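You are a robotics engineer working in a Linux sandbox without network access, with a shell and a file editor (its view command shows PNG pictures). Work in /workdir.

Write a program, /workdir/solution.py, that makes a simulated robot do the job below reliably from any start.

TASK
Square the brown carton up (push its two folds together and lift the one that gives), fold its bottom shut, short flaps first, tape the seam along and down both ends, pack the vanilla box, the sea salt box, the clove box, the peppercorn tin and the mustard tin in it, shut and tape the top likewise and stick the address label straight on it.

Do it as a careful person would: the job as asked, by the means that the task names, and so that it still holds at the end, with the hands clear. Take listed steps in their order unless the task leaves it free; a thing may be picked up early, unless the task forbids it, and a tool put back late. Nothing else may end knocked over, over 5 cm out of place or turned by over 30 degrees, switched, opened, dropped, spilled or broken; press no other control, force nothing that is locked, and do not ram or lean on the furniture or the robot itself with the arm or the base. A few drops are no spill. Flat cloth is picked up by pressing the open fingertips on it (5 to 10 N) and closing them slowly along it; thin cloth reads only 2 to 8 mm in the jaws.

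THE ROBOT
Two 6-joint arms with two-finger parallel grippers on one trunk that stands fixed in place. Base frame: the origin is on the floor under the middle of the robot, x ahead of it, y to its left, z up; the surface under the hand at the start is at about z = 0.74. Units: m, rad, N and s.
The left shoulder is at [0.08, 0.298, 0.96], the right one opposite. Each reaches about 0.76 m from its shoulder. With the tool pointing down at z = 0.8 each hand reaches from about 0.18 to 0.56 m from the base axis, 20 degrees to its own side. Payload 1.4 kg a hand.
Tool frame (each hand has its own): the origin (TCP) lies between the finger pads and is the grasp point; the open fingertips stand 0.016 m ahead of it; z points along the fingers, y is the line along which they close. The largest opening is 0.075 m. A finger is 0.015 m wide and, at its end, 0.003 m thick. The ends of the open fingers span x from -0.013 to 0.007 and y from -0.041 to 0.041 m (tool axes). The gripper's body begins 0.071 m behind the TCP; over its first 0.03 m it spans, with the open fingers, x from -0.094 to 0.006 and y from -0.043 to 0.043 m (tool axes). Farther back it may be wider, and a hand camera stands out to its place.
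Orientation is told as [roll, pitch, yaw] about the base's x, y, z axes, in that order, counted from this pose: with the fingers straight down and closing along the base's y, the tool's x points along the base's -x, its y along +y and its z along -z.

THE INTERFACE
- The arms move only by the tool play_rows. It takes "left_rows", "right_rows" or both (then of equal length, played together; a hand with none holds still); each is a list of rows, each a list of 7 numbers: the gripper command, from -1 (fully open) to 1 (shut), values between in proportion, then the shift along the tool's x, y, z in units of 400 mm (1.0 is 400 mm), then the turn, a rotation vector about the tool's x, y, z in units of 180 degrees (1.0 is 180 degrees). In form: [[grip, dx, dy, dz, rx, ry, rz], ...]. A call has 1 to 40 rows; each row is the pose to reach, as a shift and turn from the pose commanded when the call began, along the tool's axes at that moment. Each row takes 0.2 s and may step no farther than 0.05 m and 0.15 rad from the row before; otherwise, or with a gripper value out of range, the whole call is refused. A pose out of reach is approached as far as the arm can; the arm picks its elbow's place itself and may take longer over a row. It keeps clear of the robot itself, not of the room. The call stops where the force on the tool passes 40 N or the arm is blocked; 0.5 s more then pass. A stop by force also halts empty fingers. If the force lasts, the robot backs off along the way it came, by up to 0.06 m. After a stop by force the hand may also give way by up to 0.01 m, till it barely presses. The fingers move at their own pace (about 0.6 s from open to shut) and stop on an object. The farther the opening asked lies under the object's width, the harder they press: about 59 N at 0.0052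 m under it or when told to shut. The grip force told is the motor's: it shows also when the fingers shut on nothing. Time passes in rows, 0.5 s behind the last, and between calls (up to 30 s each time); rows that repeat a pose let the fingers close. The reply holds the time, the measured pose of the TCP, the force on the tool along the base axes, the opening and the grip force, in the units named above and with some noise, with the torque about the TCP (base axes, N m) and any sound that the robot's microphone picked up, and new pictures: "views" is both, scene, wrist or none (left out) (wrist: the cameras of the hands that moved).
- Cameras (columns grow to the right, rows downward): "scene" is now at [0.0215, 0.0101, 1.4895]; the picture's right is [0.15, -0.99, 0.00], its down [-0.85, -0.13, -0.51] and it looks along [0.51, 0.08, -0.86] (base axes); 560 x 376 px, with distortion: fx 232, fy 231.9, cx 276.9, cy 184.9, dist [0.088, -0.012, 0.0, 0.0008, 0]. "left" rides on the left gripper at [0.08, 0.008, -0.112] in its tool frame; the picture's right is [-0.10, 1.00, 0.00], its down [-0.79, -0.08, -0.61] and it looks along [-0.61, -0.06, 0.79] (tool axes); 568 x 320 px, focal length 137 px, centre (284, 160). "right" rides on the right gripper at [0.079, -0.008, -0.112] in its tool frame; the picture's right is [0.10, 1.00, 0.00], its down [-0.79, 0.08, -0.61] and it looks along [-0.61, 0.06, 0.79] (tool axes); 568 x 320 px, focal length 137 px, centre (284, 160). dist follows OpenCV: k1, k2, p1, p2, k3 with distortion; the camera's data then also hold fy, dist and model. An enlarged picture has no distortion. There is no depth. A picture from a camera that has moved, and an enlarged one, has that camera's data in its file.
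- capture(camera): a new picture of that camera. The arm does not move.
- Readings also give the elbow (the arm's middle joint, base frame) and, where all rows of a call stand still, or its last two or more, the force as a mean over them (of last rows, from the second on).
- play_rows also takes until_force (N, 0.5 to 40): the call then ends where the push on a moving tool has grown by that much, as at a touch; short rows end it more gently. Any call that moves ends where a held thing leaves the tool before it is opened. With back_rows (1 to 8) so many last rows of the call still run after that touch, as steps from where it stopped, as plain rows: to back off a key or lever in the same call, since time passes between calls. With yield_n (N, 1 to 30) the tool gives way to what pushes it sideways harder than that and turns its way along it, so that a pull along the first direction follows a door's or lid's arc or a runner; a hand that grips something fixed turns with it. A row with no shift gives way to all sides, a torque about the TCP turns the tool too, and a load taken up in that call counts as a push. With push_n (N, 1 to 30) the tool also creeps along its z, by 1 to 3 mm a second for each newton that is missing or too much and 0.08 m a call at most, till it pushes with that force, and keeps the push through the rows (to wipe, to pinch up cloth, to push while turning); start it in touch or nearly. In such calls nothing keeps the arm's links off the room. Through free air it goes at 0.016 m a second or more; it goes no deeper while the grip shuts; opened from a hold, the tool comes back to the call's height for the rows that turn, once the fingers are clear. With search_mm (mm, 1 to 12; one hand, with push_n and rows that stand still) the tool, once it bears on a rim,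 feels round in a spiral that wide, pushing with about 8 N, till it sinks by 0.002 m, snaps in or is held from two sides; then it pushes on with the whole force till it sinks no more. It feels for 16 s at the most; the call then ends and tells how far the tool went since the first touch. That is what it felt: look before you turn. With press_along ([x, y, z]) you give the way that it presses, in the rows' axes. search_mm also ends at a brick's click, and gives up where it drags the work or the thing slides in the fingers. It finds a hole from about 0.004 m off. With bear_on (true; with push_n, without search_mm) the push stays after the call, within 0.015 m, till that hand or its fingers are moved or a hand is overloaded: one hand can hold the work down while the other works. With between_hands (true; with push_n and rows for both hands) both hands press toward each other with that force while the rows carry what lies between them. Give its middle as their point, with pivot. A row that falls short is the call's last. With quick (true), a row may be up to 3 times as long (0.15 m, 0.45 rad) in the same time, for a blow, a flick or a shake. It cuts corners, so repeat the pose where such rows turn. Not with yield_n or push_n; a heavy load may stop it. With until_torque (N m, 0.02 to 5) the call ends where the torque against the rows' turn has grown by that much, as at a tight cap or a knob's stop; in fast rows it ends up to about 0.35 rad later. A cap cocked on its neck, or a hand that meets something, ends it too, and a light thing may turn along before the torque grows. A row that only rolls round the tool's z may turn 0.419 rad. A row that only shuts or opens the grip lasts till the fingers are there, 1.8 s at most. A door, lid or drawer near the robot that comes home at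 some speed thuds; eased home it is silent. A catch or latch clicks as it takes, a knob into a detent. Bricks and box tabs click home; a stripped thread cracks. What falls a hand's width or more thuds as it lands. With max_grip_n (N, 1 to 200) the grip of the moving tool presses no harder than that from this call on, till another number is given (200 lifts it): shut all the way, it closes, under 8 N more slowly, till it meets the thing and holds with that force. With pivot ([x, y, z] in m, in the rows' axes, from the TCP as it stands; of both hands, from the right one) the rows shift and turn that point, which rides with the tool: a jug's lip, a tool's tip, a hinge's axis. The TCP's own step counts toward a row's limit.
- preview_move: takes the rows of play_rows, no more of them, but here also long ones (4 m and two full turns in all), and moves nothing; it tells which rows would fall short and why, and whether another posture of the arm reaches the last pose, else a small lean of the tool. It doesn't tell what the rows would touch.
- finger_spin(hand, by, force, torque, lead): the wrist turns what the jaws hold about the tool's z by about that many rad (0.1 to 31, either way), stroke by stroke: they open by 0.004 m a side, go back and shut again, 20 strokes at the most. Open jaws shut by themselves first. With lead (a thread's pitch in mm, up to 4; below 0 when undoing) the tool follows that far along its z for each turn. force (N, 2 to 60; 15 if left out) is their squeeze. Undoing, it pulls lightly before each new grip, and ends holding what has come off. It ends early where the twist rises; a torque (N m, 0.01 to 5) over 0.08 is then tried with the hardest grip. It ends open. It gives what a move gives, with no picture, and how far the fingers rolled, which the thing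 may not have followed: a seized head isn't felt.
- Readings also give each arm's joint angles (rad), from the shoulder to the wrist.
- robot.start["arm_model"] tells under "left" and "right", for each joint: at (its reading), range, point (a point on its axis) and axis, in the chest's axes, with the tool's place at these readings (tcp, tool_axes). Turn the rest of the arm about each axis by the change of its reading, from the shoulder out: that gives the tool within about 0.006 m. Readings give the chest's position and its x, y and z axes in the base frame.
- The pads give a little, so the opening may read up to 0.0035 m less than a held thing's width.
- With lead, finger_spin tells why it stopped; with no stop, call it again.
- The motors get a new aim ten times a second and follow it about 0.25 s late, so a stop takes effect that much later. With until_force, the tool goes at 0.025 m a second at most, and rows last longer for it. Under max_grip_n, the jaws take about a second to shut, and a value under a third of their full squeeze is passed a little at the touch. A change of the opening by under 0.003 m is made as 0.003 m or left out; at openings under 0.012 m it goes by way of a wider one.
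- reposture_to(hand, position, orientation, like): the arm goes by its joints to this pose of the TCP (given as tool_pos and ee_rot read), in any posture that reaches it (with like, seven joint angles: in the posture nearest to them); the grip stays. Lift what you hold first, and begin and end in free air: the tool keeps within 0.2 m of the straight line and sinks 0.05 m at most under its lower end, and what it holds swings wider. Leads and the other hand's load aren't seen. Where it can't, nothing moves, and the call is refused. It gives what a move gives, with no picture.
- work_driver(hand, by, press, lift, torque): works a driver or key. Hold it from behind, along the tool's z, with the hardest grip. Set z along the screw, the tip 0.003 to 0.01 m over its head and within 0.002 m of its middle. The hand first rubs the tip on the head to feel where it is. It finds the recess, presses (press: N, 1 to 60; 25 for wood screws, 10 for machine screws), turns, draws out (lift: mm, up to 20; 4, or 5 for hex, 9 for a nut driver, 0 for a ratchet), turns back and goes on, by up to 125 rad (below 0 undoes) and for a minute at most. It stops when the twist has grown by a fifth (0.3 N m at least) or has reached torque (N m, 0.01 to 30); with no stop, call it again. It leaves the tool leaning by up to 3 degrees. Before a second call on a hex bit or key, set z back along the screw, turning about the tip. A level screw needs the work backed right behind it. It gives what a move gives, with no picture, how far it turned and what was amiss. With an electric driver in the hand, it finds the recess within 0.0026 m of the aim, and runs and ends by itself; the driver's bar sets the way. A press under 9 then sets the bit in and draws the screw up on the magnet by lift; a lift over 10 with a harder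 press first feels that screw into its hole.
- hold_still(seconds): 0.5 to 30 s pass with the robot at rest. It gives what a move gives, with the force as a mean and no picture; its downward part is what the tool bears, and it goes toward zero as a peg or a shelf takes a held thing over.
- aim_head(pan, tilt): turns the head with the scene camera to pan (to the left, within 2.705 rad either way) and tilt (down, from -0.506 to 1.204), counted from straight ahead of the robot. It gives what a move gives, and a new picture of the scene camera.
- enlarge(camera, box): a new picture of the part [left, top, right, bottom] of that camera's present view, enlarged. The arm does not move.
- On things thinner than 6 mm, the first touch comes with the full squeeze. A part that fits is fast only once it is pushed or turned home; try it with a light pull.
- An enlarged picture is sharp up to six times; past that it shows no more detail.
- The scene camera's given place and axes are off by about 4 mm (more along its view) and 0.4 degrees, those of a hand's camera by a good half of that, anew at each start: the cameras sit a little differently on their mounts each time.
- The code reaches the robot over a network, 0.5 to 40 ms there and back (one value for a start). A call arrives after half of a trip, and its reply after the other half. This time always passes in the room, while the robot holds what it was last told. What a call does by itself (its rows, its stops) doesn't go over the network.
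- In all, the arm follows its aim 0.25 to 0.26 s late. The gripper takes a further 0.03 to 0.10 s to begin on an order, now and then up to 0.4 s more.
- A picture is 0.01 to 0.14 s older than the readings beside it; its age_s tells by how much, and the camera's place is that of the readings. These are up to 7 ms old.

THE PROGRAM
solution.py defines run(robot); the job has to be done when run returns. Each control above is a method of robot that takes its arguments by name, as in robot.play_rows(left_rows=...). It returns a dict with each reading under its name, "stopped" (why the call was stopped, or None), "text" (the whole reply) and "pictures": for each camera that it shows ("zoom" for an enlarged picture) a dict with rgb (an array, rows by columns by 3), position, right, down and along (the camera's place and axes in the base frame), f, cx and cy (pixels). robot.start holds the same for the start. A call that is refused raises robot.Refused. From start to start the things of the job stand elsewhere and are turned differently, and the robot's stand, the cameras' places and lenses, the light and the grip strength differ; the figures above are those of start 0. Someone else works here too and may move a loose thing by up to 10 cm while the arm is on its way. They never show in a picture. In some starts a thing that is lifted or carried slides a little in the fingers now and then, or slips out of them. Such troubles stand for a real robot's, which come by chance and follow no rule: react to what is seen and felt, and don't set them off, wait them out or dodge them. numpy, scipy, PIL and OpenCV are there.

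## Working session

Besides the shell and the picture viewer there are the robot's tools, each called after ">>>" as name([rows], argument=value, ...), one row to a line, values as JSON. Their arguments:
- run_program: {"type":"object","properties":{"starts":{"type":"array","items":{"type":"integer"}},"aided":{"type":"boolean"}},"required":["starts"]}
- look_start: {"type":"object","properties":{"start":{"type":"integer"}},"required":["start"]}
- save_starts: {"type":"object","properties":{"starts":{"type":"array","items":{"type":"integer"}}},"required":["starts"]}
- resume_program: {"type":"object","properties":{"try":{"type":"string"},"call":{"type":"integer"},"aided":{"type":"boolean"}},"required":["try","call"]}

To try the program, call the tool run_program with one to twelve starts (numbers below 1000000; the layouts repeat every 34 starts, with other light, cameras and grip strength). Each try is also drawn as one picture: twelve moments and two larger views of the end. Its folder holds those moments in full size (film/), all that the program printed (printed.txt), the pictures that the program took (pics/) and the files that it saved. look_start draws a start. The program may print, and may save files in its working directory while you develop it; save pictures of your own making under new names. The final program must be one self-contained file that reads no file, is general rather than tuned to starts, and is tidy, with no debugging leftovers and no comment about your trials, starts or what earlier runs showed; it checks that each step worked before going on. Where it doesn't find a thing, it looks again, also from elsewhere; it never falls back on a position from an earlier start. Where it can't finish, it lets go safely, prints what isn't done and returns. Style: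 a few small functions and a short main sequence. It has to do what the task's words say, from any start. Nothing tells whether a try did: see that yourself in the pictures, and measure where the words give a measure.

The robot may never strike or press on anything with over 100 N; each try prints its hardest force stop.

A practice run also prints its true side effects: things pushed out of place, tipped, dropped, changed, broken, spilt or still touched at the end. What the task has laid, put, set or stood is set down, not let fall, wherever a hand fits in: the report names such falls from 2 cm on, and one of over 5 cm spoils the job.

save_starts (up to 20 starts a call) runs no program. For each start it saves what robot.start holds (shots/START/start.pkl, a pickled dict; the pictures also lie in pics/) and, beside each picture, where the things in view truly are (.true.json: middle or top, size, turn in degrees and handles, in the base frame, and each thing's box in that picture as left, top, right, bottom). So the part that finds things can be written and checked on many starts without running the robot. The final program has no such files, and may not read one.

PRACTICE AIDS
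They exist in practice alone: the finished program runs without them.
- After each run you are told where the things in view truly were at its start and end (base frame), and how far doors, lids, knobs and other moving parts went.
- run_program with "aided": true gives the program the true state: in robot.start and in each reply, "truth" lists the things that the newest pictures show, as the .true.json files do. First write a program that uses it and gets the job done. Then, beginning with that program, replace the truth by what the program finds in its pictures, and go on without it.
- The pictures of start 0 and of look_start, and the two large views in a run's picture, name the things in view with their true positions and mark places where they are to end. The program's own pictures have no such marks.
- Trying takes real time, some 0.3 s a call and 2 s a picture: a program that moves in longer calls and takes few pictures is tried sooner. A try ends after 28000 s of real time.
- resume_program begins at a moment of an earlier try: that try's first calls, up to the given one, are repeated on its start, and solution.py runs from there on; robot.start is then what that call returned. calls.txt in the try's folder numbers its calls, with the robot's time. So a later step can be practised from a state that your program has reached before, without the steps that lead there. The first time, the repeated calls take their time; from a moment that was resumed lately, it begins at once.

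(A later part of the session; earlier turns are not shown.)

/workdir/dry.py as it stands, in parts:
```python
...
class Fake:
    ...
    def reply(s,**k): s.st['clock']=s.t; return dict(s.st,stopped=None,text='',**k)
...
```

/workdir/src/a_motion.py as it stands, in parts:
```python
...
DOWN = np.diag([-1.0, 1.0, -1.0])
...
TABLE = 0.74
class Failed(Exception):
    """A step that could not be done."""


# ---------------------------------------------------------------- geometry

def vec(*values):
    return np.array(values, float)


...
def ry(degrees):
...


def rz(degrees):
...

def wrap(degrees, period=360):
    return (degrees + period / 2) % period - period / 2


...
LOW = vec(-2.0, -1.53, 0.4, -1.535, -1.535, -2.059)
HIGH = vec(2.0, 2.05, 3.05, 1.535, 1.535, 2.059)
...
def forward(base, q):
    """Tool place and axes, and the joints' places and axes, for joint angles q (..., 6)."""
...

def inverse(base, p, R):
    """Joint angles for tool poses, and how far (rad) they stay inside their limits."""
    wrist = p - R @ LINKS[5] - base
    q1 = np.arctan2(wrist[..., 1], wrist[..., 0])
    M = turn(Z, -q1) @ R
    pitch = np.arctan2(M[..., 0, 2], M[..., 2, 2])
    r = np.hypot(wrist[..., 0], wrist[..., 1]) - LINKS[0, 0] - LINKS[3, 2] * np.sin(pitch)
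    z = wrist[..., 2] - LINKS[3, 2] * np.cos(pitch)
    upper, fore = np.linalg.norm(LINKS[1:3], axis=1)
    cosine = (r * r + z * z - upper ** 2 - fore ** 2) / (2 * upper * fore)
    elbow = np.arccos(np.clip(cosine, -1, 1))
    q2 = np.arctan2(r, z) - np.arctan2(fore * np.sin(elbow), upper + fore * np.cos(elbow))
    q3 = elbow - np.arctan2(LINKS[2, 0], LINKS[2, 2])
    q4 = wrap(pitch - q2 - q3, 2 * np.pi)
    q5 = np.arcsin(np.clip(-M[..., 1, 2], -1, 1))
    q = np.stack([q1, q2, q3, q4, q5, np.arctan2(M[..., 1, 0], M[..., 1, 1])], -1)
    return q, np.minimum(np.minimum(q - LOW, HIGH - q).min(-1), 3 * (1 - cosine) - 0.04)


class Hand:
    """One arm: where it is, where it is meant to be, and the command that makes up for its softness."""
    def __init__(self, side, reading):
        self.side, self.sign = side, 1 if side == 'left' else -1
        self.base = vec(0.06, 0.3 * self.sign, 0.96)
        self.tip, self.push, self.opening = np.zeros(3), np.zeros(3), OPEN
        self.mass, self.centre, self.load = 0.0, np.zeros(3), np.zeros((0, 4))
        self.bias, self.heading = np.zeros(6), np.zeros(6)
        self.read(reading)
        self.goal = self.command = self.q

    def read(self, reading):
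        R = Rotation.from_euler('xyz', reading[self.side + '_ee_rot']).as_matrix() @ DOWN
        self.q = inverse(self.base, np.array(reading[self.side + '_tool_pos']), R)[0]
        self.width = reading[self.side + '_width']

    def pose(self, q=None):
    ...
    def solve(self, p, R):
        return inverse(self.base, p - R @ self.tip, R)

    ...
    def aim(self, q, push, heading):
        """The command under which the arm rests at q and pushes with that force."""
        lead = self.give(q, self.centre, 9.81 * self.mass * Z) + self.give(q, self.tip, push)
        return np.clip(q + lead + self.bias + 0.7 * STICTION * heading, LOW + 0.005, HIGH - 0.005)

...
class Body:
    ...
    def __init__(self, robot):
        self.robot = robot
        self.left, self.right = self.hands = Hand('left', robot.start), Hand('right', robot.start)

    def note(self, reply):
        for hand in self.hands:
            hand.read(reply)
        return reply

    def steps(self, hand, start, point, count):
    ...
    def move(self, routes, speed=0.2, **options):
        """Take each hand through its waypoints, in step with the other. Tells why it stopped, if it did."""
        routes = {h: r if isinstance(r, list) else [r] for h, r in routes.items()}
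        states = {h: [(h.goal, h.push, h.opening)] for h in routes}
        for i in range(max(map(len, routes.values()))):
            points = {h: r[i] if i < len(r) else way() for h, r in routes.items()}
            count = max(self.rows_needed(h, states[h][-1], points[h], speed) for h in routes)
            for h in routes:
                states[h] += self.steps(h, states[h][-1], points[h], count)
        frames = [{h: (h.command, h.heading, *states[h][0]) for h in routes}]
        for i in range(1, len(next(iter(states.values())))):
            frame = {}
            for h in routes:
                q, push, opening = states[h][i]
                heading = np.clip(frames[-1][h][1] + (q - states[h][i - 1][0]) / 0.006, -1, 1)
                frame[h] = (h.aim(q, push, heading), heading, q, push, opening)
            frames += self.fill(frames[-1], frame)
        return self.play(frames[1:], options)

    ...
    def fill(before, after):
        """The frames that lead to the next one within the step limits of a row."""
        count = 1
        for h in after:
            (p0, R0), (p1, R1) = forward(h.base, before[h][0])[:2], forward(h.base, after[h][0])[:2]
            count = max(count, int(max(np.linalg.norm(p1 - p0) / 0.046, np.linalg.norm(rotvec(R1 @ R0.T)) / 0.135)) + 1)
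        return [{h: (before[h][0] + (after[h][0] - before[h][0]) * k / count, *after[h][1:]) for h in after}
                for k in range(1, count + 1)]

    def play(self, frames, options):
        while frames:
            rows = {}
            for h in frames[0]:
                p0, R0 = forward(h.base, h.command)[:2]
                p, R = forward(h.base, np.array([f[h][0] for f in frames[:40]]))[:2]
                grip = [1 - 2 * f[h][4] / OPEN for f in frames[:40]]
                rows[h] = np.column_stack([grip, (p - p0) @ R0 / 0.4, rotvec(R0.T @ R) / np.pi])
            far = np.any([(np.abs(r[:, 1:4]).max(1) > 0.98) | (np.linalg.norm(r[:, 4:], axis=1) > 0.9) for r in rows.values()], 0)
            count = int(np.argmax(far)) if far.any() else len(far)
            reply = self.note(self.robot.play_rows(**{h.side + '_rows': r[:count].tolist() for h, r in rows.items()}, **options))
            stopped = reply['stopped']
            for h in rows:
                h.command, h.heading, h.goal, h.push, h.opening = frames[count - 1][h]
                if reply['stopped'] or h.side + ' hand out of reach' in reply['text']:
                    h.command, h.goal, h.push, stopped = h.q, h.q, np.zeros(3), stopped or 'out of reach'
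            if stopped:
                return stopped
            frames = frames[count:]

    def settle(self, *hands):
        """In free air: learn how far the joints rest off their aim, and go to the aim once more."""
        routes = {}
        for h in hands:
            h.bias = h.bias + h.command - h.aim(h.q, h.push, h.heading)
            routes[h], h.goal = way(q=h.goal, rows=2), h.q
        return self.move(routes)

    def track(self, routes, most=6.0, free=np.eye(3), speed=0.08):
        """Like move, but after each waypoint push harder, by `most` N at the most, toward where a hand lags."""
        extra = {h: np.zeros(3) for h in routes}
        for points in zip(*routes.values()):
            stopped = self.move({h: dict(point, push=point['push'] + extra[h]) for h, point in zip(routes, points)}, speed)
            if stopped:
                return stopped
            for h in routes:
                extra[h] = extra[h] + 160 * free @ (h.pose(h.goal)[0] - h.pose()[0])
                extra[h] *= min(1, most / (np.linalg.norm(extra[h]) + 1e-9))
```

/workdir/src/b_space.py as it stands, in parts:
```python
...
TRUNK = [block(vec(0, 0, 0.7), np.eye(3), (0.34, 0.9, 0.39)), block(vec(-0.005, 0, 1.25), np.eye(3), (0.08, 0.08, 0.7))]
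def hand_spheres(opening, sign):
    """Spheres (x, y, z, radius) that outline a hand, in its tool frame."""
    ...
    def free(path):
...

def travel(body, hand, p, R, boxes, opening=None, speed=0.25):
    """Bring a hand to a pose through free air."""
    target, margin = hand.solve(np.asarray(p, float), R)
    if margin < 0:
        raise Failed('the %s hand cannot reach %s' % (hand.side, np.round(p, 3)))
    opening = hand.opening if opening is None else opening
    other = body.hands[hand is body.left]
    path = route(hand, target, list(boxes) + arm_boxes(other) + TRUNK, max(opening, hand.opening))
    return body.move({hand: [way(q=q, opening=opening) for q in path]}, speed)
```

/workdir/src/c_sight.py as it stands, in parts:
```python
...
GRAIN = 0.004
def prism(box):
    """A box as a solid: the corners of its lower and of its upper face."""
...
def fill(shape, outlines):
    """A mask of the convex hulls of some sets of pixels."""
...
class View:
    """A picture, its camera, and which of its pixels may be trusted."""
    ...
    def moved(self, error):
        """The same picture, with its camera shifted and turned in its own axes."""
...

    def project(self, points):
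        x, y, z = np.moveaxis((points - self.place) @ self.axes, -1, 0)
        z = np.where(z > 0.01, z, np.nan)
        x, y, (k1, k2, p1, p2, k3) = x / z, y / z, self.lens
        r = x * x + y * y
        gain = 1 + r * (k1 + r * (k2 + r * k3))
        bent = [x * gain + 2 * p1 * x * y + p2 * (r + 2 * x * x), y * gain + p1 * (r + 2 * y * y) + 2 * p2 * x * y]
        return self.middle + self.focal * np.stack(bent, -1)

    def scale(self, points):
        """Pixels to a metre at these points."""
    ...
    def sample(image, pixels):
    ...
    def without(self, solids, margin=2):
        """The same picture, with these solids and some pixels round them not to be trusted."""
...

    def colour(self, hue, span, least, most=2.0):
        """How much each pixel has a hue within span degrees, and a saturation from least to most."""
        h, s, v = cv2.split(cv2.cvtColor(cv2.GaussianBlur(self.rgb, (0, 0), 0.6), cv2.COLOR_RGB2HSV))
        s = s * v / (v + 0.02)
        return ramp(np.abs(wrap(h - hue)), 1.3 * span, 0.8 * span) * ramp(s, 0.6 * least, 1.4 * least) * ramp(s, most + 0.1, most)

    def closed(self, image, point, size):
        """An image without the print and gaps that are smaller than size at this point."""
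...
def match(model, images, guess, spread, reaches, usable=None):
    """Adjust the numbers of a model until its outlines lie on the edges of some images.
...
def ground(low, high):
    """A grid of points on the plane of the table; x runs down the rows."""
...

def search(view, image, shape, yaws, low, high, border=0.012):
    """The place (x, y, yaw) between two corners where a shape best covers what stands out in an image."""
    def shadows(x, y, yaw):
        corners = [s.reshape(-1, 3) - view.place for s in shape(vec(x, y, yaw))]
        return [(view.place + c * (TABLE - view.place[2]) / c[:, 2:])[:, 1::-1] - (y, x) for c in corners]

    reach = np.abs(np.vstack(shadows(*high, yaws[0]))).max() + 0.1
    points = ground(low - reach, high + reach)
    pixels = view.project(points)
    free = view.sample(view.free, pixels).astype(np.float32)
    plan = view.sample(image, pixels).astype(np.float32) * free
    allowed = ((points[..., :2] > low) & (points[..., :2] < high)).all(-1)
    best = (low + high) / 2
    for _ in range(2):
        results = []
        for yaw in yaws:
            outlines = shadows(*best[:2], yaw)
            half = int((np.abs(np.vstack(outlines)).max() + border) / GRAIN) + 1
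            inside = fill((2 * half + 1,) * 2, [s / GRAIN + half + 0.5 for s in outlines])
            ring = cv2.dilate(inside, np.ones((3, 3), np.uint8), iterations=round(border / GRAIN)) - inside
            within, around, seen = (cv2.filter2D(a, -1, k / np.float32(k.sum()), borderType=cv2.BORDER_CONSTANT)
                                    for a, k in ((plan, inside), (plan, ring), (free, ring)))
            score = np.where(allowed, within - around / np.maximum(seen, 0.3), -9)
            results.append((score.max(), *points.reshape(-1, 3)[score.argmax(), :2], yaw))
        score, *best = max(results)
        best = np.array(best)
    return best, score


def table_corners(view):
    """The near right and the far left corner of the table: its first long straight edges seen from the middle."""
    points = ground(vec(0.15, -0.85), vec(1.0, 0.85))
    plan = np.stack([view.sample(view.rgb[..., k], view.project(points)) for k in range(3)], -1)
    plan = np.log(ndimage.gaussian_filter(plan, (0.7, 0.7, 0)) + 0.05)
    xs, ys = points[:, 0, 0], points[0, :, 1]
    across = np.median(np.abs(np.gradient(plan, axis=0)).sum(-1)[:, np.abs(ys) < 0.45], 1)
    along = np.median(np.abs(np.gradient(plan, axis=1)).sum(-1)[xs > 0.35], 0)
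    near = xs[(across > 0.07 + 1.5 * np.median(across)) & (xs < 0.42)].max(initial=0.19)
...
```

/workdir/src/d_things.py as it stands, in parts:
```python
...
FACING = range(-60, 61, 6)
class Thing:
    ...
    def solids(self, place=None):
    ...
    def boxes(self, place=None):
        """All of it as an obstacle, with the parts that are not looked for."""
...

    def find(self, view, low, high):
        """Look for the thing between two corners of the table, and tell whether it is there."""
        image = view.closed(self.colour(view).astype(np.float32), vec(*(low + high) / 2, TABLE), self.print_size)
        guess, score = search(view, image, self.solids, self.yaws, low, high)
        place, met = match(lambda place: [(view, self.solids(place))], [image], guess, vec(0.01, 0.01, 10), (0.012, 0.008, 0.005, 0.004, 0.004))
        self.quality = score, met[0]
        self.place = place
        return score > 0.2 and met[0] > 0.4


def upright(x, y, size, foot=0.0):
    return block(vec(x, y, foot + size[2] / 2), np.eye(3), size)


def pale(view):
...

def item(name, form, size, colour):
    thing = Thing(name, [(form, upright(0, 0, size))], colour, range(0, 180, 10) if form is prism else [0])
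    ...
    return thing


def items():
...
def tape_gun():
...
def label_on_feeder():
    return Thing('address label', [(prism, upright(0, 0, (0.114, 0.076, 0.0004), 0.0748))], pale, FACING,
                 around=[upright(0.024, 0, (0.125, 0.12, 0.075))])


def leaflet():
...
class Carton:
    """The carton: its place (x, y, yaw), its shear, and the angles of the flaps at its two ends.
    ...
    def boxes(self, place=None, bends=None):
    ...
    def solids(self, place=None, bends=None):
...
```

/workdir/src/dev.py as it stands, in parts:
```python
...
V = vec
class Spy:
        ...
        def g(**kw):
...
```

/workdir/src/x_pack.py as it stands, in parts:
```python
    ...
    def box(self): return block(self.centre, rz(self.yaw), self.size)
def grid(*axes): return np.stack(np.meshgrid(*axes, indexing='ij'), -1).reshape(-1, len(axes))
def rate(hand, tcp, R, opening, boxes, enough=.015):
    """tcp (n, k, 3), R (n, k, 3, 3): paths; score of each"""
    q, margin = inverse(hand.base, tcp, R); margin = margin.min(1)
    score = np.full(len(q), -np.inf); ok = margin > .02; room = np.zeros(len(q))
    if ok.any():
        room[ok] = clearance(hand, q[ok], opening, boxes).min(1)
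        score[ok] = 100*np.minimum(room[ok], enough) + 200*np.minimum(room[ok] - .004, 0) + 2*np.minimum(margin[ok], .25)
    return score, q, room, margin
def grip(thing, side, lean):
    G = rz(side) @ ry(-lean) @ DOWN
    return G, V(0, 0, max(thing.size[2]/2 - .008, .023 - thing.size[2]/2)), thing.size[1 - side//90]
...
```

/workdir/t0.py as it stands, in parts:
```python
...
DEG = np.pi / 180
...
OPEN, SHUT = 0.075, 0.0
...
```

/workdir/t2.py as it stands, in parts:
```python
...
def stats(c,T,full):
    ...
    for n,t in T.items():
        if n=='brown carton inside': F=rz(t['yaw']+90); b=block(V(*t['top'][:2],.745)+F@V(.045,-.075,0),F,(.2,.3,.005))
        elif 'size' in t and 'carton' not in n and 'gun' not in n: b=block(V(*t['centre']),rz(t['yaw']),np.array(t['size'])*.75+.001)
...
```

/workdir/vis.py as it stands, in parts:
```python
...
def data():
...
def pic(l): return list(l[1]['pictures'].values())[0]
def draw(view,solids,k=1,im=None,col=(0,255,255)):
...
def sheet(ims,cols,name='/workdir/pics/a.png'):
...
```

```bash
cd /workdir && python - <<'E'
import re
s=open('src/a_motion.py').read()
s=s.replace('''def inverse(base, p, R):
    """Joint angles for tool poses, and how far (rad) they stay inside their limits."""''','''def inverse(base, p, R, offset=0.0):
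    """Joint angles for tool poses, and how far (rad) they stay inside their limits."""''')
s=s.replace("np.minimum(np.minimum(q - LOW, HIGH - q).min(-1), 3","np.minimum(np.minimum(q - offset - LOW, HIGH - q + offset).min(-1), 3")
s=s.replace('''        self.base = vec(0.06, 0.3 * self.sign, 0.96)
''','''        self.base = self.seat = vec(0.06, 0.3 * self.sign, 0.96)
        self.offset = np.zeros(6)
''')
s=s.replace('''        self.q = inverse(self.base, np.array(reading[self.side + '_tool_pos']), R)[0]
        self.width = reading[self.side + '_width']
''','''        self.q = inverse(self.seat, np.array(reading[self.side + '_tool_pos']), R)[0] + self.offset
        self.width = reading[self.side + '_width']

    def correct(self, shift, offset):
        """Take into account how far the arm's base and joints truly lie from their readings."""
        self.q, self.goal, self.command = (q + offset - self.offset for q in (self.q, self.goal, self.command))
        self.base, self.offset = self.seat + shift, offset

    def told(self, q):
        """The tool's pose as the robot reads it."""
        return forward(self.seat, q - self.offset)[:2]
''')
s=s.replace("return inverse(self.base, p - R @ self.tip, R)","return inverse(self.base, p - R @ self.tip, R, self.offset)")
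s=s.replace("LOW + 0.005, HIGH - 0.005)","LOW + self.offset + 0.005, HIGH + self.offset - 0.005)")
s=s.replace('''        self.robot = robot
''','''        self.robot, self.heard = robot, ''
''')
s=s.replace('''            hand.read(reply)
        return reply''','''            hand.read(reply)
        self.heard += reply['text']
        return reply''')
s=s.replace('''in step with the other. Tells why it stopped, if it did."""''','''in step with the other."""''')
s=s.replace("        return self.play(frames[1:], options)","        self.play(frames[1:], options)")
s=s.replace("forward(h.base, before[h][0])[:2], forward(h.base, after[h][0])[:2]","h.told(before[h][0]), h.told(after[h][0])")
s=s.replace('''                p0, R0 = forward(h.base, h.command)[:2]
                p, R = forward(h.base, np.array([f[h][0] for f in frames[:40]]))[:2]
''','''                (p0, R0), (p, R) = h.told(h.command), h.told(np.array([f[h][0] for f in frames[:40]]))
''')
s=s.replace('''            if stopped:
                return stopped
            frames''','''            if stopped:
                raise Stopped(stopped)
            frames''')
s=s.replace("        return self.move(routes)","        self.move(routes)")
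s=s.replace('''            stopped = self.move({h: dict(point, push=point['push'] + extra[h]) for h, point in zip(routes, points)}, speed)
            if stopped:
                return stopped
''','''            self.move({h: dict(point, push=point['push'] + extra[h]) for h, point in zip(routes, points)}, speed)
''')
s=s.replace('''    """A step that could not be done."""
''','''    """A step that could not be done."""


class Stopped(Failed):
    """A move that the robot broke off."""
''')
s=s.replace('''def wrap(''','''def grid(*axes):
    """All combinations of some values, one to a row."""
    return np.stack(np.meshgrid(*axes, indexing='ij'), -1).reshape(-1, len(axes)).astype(float)


def attitude(yaw, lean, roll=0):
    """Tool axes with the fingers leaning from straight down toward yaw, and rolled about themselves."""
    return rz(yaw) @ ry(np.negative(lean)) @ DOWN @ rz(roll)


def wrap(''')
open('src/a_motion.py','w').write(s)
s=open('src/b_space.py').read()
s=re.sub(r'def attitudes\(.*?\n\n\n','',s,flags=re.S)
s=s[:s.index('def travel(')].rstrip()+'\n'
open('src/b_space.py','w').write(s)
s=open('src/c_sight.py').read()
s=s.replace('''    def colour(self''','''    def behind(self, centres, radii):
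        """The same picture, with what these spheres hide not to be trusted."""
        view = copy.copy(self)
        view.free = self.free.copy()
        for pixel, radius in zip(self.project(centres), radii * self.scale(centres)):
            if np.abs(pixel).max() < 1e4:
                cv2.circle(view.free, pixel.astype(int).tolist(), int(radius + 1), 0, -1)
        return view

    def colour(self''')
s=s.replace('''    def project(self''','''    def carried(self, before, after):
        """The same picture, with its camera carried along from one pose (place, axes) to another."""
        view, R = copy.copy(self), after[1] @ before[1].T
        view.place, view.axes = after[0] + R @ (self.place - before[0]), R @ self.axes
        return view

    def project(self''')
s+='''

def colour_cast(view):
    """The colour of the light, from the darker half of the grey table."""
    pixels = view.project(ground(vec(0.35, -0.4), vec(0.9, 0.4))[::5, ::5]).reshape(-1, 2)
    colours = np.stack([view.sample(view.rgb[..., k], pixels) for k in range(3)], -1) + 0.01
    colours = colours[colours.max(1) <= np.median(colours.max(1))]
    return np.median(colours / colours.mean(1, keepdims=True), 0)
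'''
open('src/c_sight.py','w').write(s)
s=open('src/d_things.py').read()
s=s.replace('''def item(name''','''def white(view):
    """What is whiter than the hand's breadth round it, unlike a patch of glare."""
    width = int(0.1 * view.scale(vec(0.5, 0, TABLE)))
    image = cv2.morphologyEx(view.rgb.min(-1) ** 1.5, cv2.MORPH_TOPHAT, np.ones((width, width), np.uint8))
    return image / max(np.percentile(image * view.free, 99.5), 0.2)


def item(name''').replace("0.0748))], pale, FACING","0.0748))], white, FACING")
open('src/d_things.py','w').write(s)
E
cat > t.py <<'E'
from vis import *
import sys
ims=[]; E={}
for n,st,log,T in data():
    v=View(pic(log[0])); bal=colour_cast(v)
    deck=[prism(TRUNK[0])]; v,vi,vt,vc=[View(pic(l),bal).without(deck) for l in log[:4]]
    low,high=table_corners(v); lf=leaflet(); lf.find(v,V(.5,-.5),V(.95,.5)); known=lf.solids()
    c=Carton(); t=T['brown carton inside']; c.place=V(*(V(*t['top'])+rz(t['yaw']+90)@V(.045,0,0))[:2],t['yaw']+90); known+=c.solids(); b=draw(vt,[])
    for th,vv,im in [(tape_gun(),vt,b),(label_on_feeder(),vt,b)]:
        ok=th.find(vv.without(known,1),low,high); known+=th.solids() if 'label' not in th.name else [prism(x) for x in th.boxes()]; draw(vv,th.solids(),im=im); q=th.quality
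        t=T.get(th.name,T.get('red '+th.name)); e=th.place-V(*t['centre'][:2],t['yaw']+90*('label' in th.name)) if t else np.full(3,np.nan)
        th.find(vv.without(known,4),low,high); print(n,th.name[:5],(e*V(1e3,1e3,1)).round(0),np.round(q,2),'false',np.round(th.quality,2),end=' | ')
    print(); ims.append(b[:,:420])
sheet(ims,4)
E
time python t.py
```

```text
35 tape  [ 6. -2.  0.] [0.48 0.55] false [0.28 0.05] | 35 addre [10. -3. -1.] [0.68 0.87] false [0.48 0.32] | 
36 tape  [nan nan nan] [0.37 0.29] false [0.22 0.28] | 36 addre [ 5. -3. -1.] [0.58 0.85] false [0.39 0.27] | 
37 tape  [0. 1. 0.] [0.7  0.71] false [0.27 0.2 ] | 37 addre [-0. -1. -0.] [0.71 0.96] false [0.34 0.28] | 
39 tape  [ 6. -2.  0.] [0.67 0.73] false [0.27 0.05] | 39 addre [ 7. -4. -1.] [0.61 0.94] false [0.36 0.3 ] | 
41 tape  [ 2. -6.  1.] [0.77 0.79] false [0.3  0.17] | 41 addre [ 1. -3. -0.] [0.41 0.92] false [0.39 0.56] | 
44 tape  [4. 3. 0.] [0.7  0.61] false [0.29 0.18] | 44 addre [4. 2. 0.] [0.72 0.96] false [0.41 0.34] | 
48 tape  [-3.  4.  1.] [0.43 0.41] false [0.31 0.1 ] | 48 addre [-6. -2.  0.] [0.51 0.91] false [0.39 0.29] | 
52 tape  [-5. -4. -1.] [0.77 0.7 ] false [0.32 0.27] | 52 addre [-6. -4. -1.] [0.84 0.96] false [0.47 0.32] | 
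53 tape  [ 7. -2.  0.] [0.75 0.68] false [0.26 0.  ] | 53 addre [ 6. -2.  0.] [0.76 0.94] false [0.47 0.38] | 
60 tape  [-4.  2.  0.] [0.6  0.51] false [0.3  0.22] | 60 addre [-7. -0. -0.] [0.76 0.9 ] false [0.41 0.37] | 
61 tape  [ 0.  4. -1.] [0.75 0.72] false [0.37 0.16] | 61 addre [-2.  2. -1.] [0.76 0.94] false [0.38 0.29] | 
66 tape  [16. -2. -0.] [0.43 0.4 ] false [0.26 0.01] | 66 addre [15. -6. -0.] [0.63 0.93] false [0.39 0.38] | 
real	1m20.305s
user	1m19.751s
sys	0m0.348s
```

View /workdir/pics/a.png

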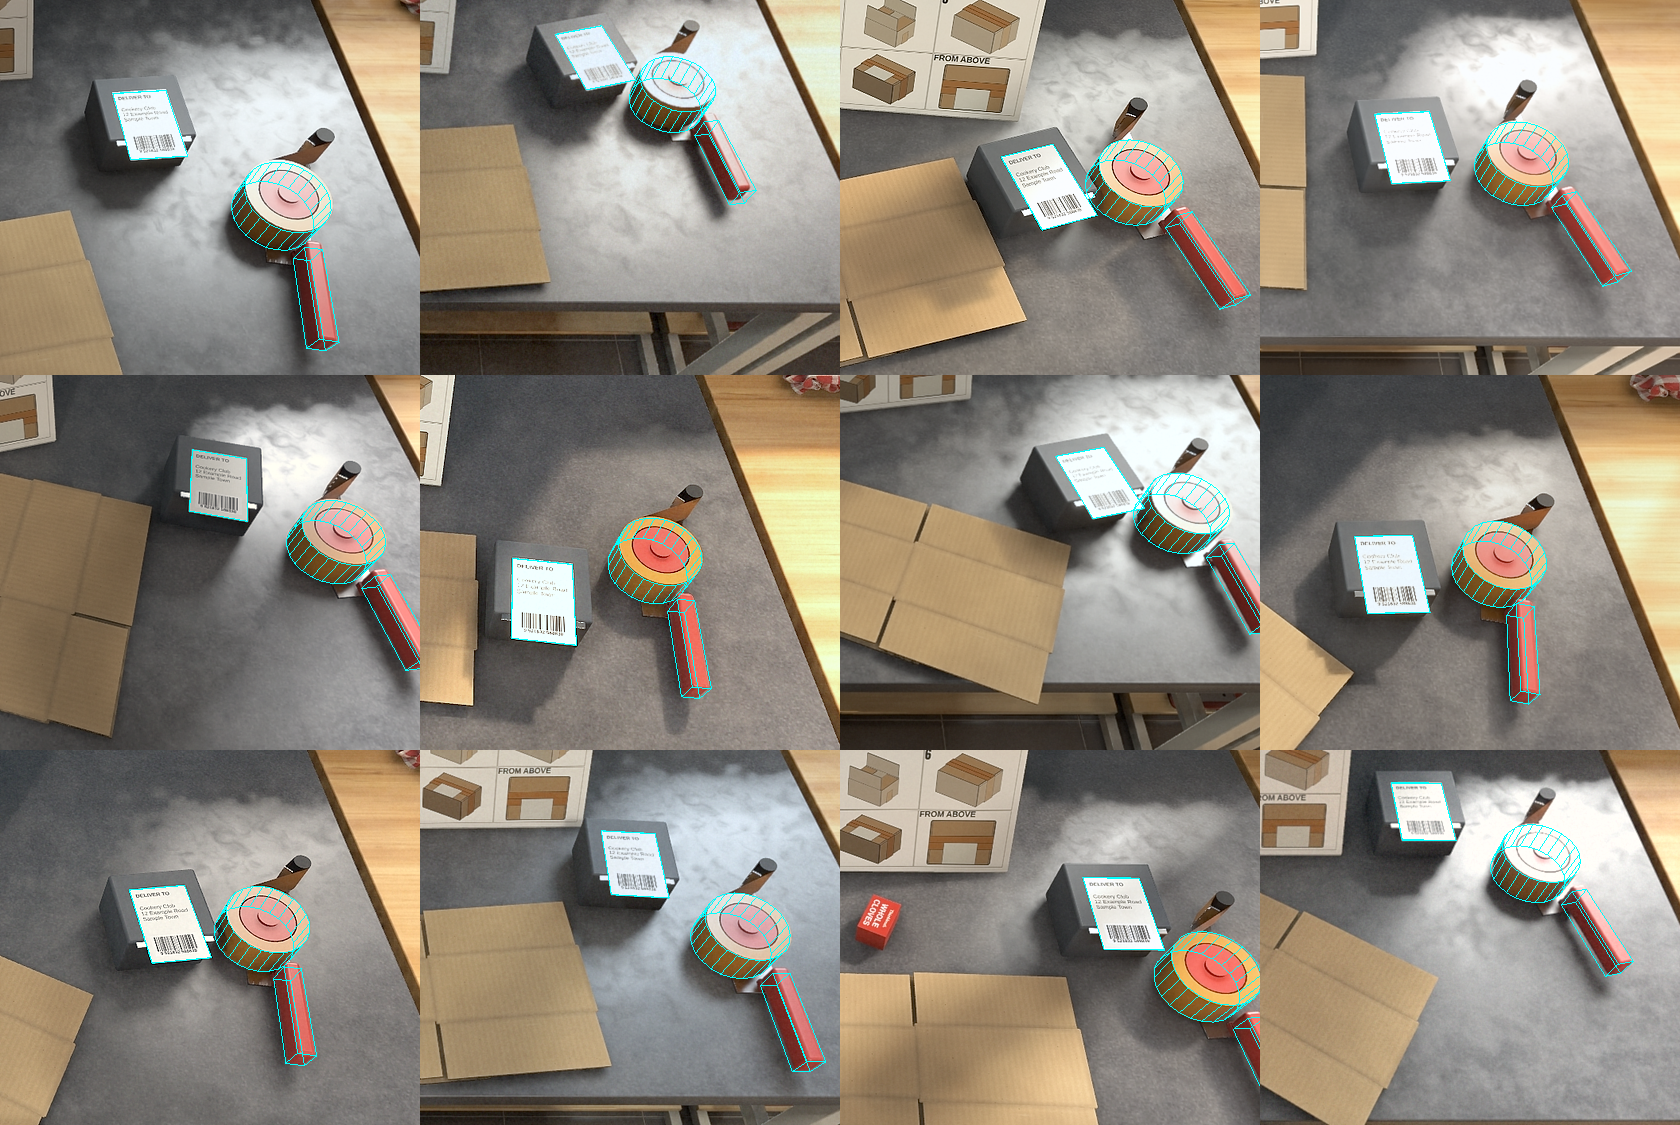

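```bash
cd /workdir && python - <<'E'
import re
s=open('src/c_sight.py').read()
a=s.index('def search('); b=s.index('def table_corners')
s=s[:a]+'''def search(view, image, shape, yaws, low, high, count=1, border=0.012):
    """The places (x, y, yaw) between two corners where a shape best covers what stands out in an image, with scores."""
    def shadows(place):
        corners = [s.reshape(-1, 3) - view.place for s in shape(place)]
        return [(view.place + c * (TABLE - view.place[2]) / c[:, 2:])[:, 1::-1] - place[1::-1] for c in corners]

    reach = np.abs(np.vstack(shadows(vec(*high, yaws[0])))).max() + 0.05
    points = ground(low - reach, high + reach)
    pixels = view.project(points)
    free = view.sample(view.free, pixels).astype(np.float32)
    plan = view.sample(image, pixels).astype(np.float32) * free
    scores = []
    for yaw in yaws:
        outlines = shadows(vec(*(low + high) / 2, yaw))
        half = int((np.abs(np.vstack(outlines)).max() + border) / GRAIN) + 1
        inside = fill((2 * half + 1,) * 2, [s / GRAIN + half + 0.5 for s in outlines])
        ring = cv2.dilate(inside, np.ones((3, 3), np.uint8), iterations=round(border / GRAIN)) - inside
        within, around, seen = (cv2.filter2D(a, -1, k / np.float32(k.sum()), borderType=cv2.BORDER_CONSTANT)
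                                for a, k in ((plan, inside), (plan, ring), (free, ring)))
        scores.append(within - around / np.maximum(seen, 0.3))
    places, turns = points[..., :2].reshape(-1, 2), np.argmax(scores, 0).ravel()
    score = np.where(((places > low) & (places < high)).all(1), np.max(scores, 0).ravel(), -9)
    for _ in range(count):
        best = score.argmax()
        yield vec(*places[best], yaws[turns[best]]), score[best]
        score[np.linalg.norm(places - places[best], axis=1) < 0.06] = -9


'''+s[b:]
open('src/c_sight.py','w').write(s)
s=open('src/d_things.py').read()
a=s.index('    def find('); b=s.index('def upright')
s=s[:a]+'''    def find(self, view, low, high):
        """The likeliest place of the thing between two corners of the table, and how sure it is, from 0 to 1."""
        image = view.closed(self.colour(view).astype(np.float32), vec(*(low + high) / 2, TABLE), self.print_size)
        best = None, 0.0
        for rough, _ in search(view, image, self.solids, self.yaws, low, high, 3):
            guess, score = next(search(view, image, self.solids, self.yaws, rough[:2] - 0.05, rough[:2] + 0.05))
            place, met = match(lambda place: [(view, self.solids(place))], [image], guess, vec(0.01, 0.01, 10), (0.012, 0.008, 0.005, 0.004, 0.004))
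            best = max(best, (place, np.sqrt(max(score, 0) * met[0])), key=lambda found: found[1])
            if best[1] > 0.7:
                break
        return best


'''+s[b:]
open('src/d_things.py','w').write(s)
E
cat > t.py <<'E'
from vis import *
import sys
def warmth(view): return view.rgb[...,0]-view.rgb[...,2]
class H: pass
def cal(n,st,log,T,mode):
    v=View(pic(log[0])); bal=colour_cast(v); deck=[prism(TRUNK[0])]; vc=View(pic(log[3]),bal).without(deck)
    c=Carton(); t=T['brown carton inside']; tp=V(*(V(*t['top'])+rz(t['yaw']+90)@V(.045,0,0))[:2],t['yaw']+90); c.place=tp
    hs={s:Hand(s,st) for s in('left','right')}; shots=[]
    for l in log[4:-1]:
        h=hs[l[0]]; q=l[2][l[0]=='right']; p,R=forward(h.seat,q)[:2]; sp=hand_spheres(OPEN,h.sign); sp=sp[sp[:,2]>-.09]
        shots.append((h,q,View(pic(l),bal).behind(p+sp[:,:3]@R.T,sp[:,3]+.006).without(deck)))
    top=[b for b in c.boxes(V(0,0,0)) if b[2]>.7455]
    faces=[prism(b) for b in top]; faces=[f[:,:,:] for f in faces]
    def flat(f):
        p=f.reshape(-1,3); p=p[np.argsort(-p[:,2])[:4]]; m=p.mean(0); p=p[np.argsort(np.arctan2(*(p-m)[:,1::-1].T))]; return np.array([p,p-1e-4*Z])
    faces=[flat(f) for f in faces] if mode&1 else c.solids(V(0,0,0))
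    def model(x):
        S=[f@rz(x[2]).T+V(x[0],x[1],0) for f in faces]; out=[(vc.moved(x[3:9]),S)]
        for h,q,w in shots:
            e=x[9:24] if h.sign>0 else x[24:39]
            out.append((w.carried(forward(h.seat,q)[:2],forward(h.seat+e[:3],q+e[3:9])[:2]).moved(e[9:]),S))
        return out
    arm=np.r_[[.006]*3,[.3*DEG]*3,[1.9*DEG]*3,[.0023]*3,[.23*DEG]*3]; spread=np.r_[.02,.02,3,.003,.003,.006,[.4*DEG]*3,arm,arm]
    views=[vc]+[s[2] for s in shots]; guess=np.r_[tp,np.zeros(36)]
    ims=[(c.colour(w) if mode&2 else warmth(w)) for w in views]
    x,met=match(model,ims,guess,spread,(.04,.025,.012,.006,.004,.004),None if mode&1 else lambda v,p:p[:,2]>.7475)
    res=[]
    for (w,S),im in zip(model(x),ims):
        y,m=match(lambda y:[(w,[(f-V(*x[:2],0))@rz(y[2]).T+V(*(x[:2]+y[:2]),0) for f in S])],[im],np.zeros(3),V(.005,.005,2),(.005,.004),None if mode&1 else lambda v,p:p[:,2]>.7475); res.append(y*V(1e3,1e3,1))
    res=np.array(res); off=x[:3]-tp
    # scene check on tins
    vi=View(pic(log[1]),bal).moved(x[3:9]); vt=View(pic(log[2]),bal).moved(x[3:9]); er=[]
    for th,w in [(i,vi) for i in items()[1:4]]+[(label_on_feeder(),vt)]:
        t=T[th.name]; g=V(*t['centre'][:2],t['yaw']+90*('label' in th.name)); im=w.closed(th.colour(w).astype('f4'),V(.5,0,.74),.008)
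        p,m=match(lambda p:[(w,th.solids(p))],[im],g+V(*off[:2],0),V(.01,.01,10),(.012,.006,.004)); er.append((p[:2]-(x[:2]+rz(off[2])[:2,:2]@(g[:2]-tp[:2])))*1e3)
    print(n,mode,'met %.2f/%.2f'%(met.min(),met.mean()),'res',np.sqrt((res**2).mean(0)).round(1),'off',(off*V(1e3,1e3,1)).round(1),'chi %.0f'%(((x-guess)/spread)**2).sum(),'L',(x[9:12]*1e3).round(0),(x[15:18]/DEG).round(1),'R',(x[24:27]*1e3).round(0),(x[30:33]/DEG).round(1),'things',np.round(er,0).ravel().astype(int))
    return model(x)
for k,(n,st,log,T) in enumerate(data()):
    if k in eval(sys.argv[1]):
        for mode in eval(sys.argv[2]): t0=time.time(); M=cal(n,st,log,T,mode)
print(time.time()-t0)
sheet([draw(w,S) for w,S in M[:9]],3)
E
(python t.py "(0,2)" "(0,1,3)" > /tmp/a.txt &  python t.py "(1,3)" "(0,1,3)"; wait; cat /tmp/a.txt)
```

```text
36 0 met 0.84/0.93 res [0.9 1.3 0.3] off [ 1.8  0.7 -0.2] chi 21 L [-1.  5.  1.] [-0.9  0.7  0.7] R [-9. -3.  0.] [-2.8 -0.6  4. ] things [-2 -1 -4 -2 -2 -1  1  2]
36 1 met 0.50/0.61 res [0.9 0.5 0.2] off [-2.  -0.9 -0.3] chi 35 L [-4.  4. -1.] [-0.6  0.8  0.6] R [-13.  -6.   3.] [-3.  -0.7  4.7] things [-2 -3 -5 -4 -3 -2  1  3]
36 3 met 0.41/0.52 res [2.  2.1 0.6] off [-4.3  3.8 -0.1] chi 53 L [-3.  4.  4.] [-1.2  0.4  0. ] R [-13.  -1.   2.] [-2.6 -0.6  4.3] things [ -2  -8  -4 -10  -2  -6  -2   5]
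39 0 met 0.00/0.85 res [2.8 1.  0.2] off [-0.7  1.  -0.2] chi 35 L [-17.  -1.   2.] [-3.  -2.7 -1.2] R [15. -2. -0.] [ 1.3 -0.9 -0.1] things [-1 -3  2 -4 -1 -2  2  3]
39 1 met 0.23/0.49 res [2.4 3.  0.5] off [5.4 2.5 0.3] chi 69 L [ 1. -5. -2.] [-3.2 -2.4 -1.4] R [12. -1.  0.] [ 0.7 -0.7 -0. ] things [-2 -2 -1 -4 -2 -2  0  3]
39 3 met 0.25/0.43 res [1.5 2.8 0.3] off [-13.8   1.9   0.6] chi 57 L [ -7. -10.  -8.] [-2.8 -2.1 -1.7] R [12.  6. -5.] [ 1.6 -1.1 -1.3] things [-3 -9  3 -6 -2 -6  4  6]
1.9078471660614014
35 0 met 0.59/0.93 res [0.9 1.3 0.4] off [-4.  -2.2 -0.7] chi 20 L [ 6.  1. -6.] [2.1 0.2 1.1] R [2. 3. 4.] [ 1.7  0.5 -4.6] things [-2  2 -1  1 -3  1  1  1]
35 1 met 0.45/0.60 res [0.8 0.5 0.3] off [-3.4 -1.8 -0.7] chi 23 L [ 5.  1. -5.] [1.8 0.2 1.2] R [2. 3. 4.] [ 1.7  0.4 -4.7] things [-2  0 -1  0 -2 -2  1  1]
35 3 met 0.41/0.55 res [1.6 1.2 0.3] off [-1.3 -3.7 -0.8] chi 35 L [ 7. -1. -6.] [1.8 0.3 1.3] R [1. 4. 5.] [ 2.   0.7 -4.7] things [-4 -1 -2  0 -3 -3  0  1]
37 0 met 0.78/0.88 res [0.8 1.4 0.3] off [-7.5 -3.3 -0.3] chi 24 L [10.  1. -5.] [ 3.5 -0.8 -2.9] R [-0.  0. -2.] [ 0.7  0.5 -1.5] things [-1 -2 -1 -1 -1 -2  2  1]
37 1 met 0.45/0.60 res [0.6 0.5 0.3] off [-9.2 -6.1 -0.3] chi 31 L [ 8.  1. -7.] [ 3.3 -0.6 -3. ] R [-1. -3.  1.] [ 0.5  0.5 -1.5] things [-1 -3 -2 -2 -2 -2  3  2]
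37 3 met 0.30/0.51 res [1.1 1.9 0.4] off [-14.8  -2.5  -0.5] chi 68 L [  6.  -0. -15.] [ 3.5 -0.7 -3.5] R [ 2.  1. -9.] [ 2.   0.2 -0.5] things [ 1 -9 -1 -6  1 -7  1  5]
1.9571712017059326
```

```bash
cd /workdir && python t.py "range(4,12)" "(0,)"; sed -i 's/M\[:9\]\],3/M[1:]],3/' t.py; python t.py "(3,)" "(0,)"
```

```text
41 0 met 0.92/0.98 res [1.4 0.7 0.3] off [-13.7   3.3   0.1] chi 17 L [-4.  1. -4.] [ 1.  -0.1  2.3] R [ 4.  0. -2.] [3.1 0.2 1.4] things [ 5 -3  5 -4  4 -3  1  2]
44 0 met 0.74/0.89 res [1.2 1.1 0.5] off [1.6 0.3 0.1] chi 15 L [ 1.  0. -1.] [-1.  -0.4 -1.7] R [-5.  3. -3.] [-0.8  1.3 -1.4] things [ 2 -2  3 -1  2 -2 -2  1]
48 0 met 0.81/0.94 res [1.2 0.9 0.3] off [-7.1  2.6  0.4] chi 15 L [ 0.  2. -3.] [ 1.5 -0.7  1.3] R [ 2. -4. -3.] [ 1.6 -0.9  3.3] things [ 0 -1  2 -1 -1 -1 -2  0]
52 0 met 0.69/0.91 res [1.9 1.8 0.4] off [-14.6  -3.2   0.7] chi 24 L [ 3. -0. -8.] [ 3.2  0.5 -2.9] R [ 1.  0. -7.] [ 3.1  0.6 -0.9] things [ 6 -6  5 -5  6 -5 -4  2]
53 0 met 0.73/0.93 res [0.9 0.9 0.4] off [ 3.7 -4.1  0. ] chi 29 L [-6.  2. -5.] [-3.2  1.6 -1.4] R [ 5.  1. -2.] [ 0.1 -0.7 -0.6] things [ 0 -3 -2 -1  0 -4 -1  1]
60 0 met 0.93/0.97 res [1.  1.3 0.3] off [-7.1 -1.1  0.1] chi 32 L [-9.  5. -6.] [-0.3 -0.4  0. ] R [11. -6. -7.] [ 3.1 -2.4 -1.9] things [-2 -1 -1 -1  0 -2  0  2]
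61 0 met 0.83/0.93 res [0.8 0.8 0.4] off [-2.6  0.4  0.4] chi 9 L [ 2. -0. -7.] [ 1.3 -1.3 -1.4] R [ 1.  2. -2.] [ 0.7 -0.9 -0.5] things [ 3 -3 -1 -3  1 -5 -4 -1]
66 0 met 0.77/0.94 res [0.9 1.5 0.2] off [ 6.2 -4.5 -0.8] chi 27 L [-7. -4.  1.] [-3.2 -0.2 -1.8] R [13.  2. -2.] [1.3 1.9 1.7] things [-2 -2 -1 -4 -1 -3 -2  2]
2.3425142765045166
39 0 met 0.00/0.85 res [2.8 1.  0.2] off [-0.7  1.  -0.2] chi 35 L [-17.  -1.   2.] [-3.  -2.7 -1.2] R [15. -2. -0.] [ 1.3 -0.9 -0.1] things [-1 -3  2 -4 -1 -2  2  3]
2.2959065437316895
```

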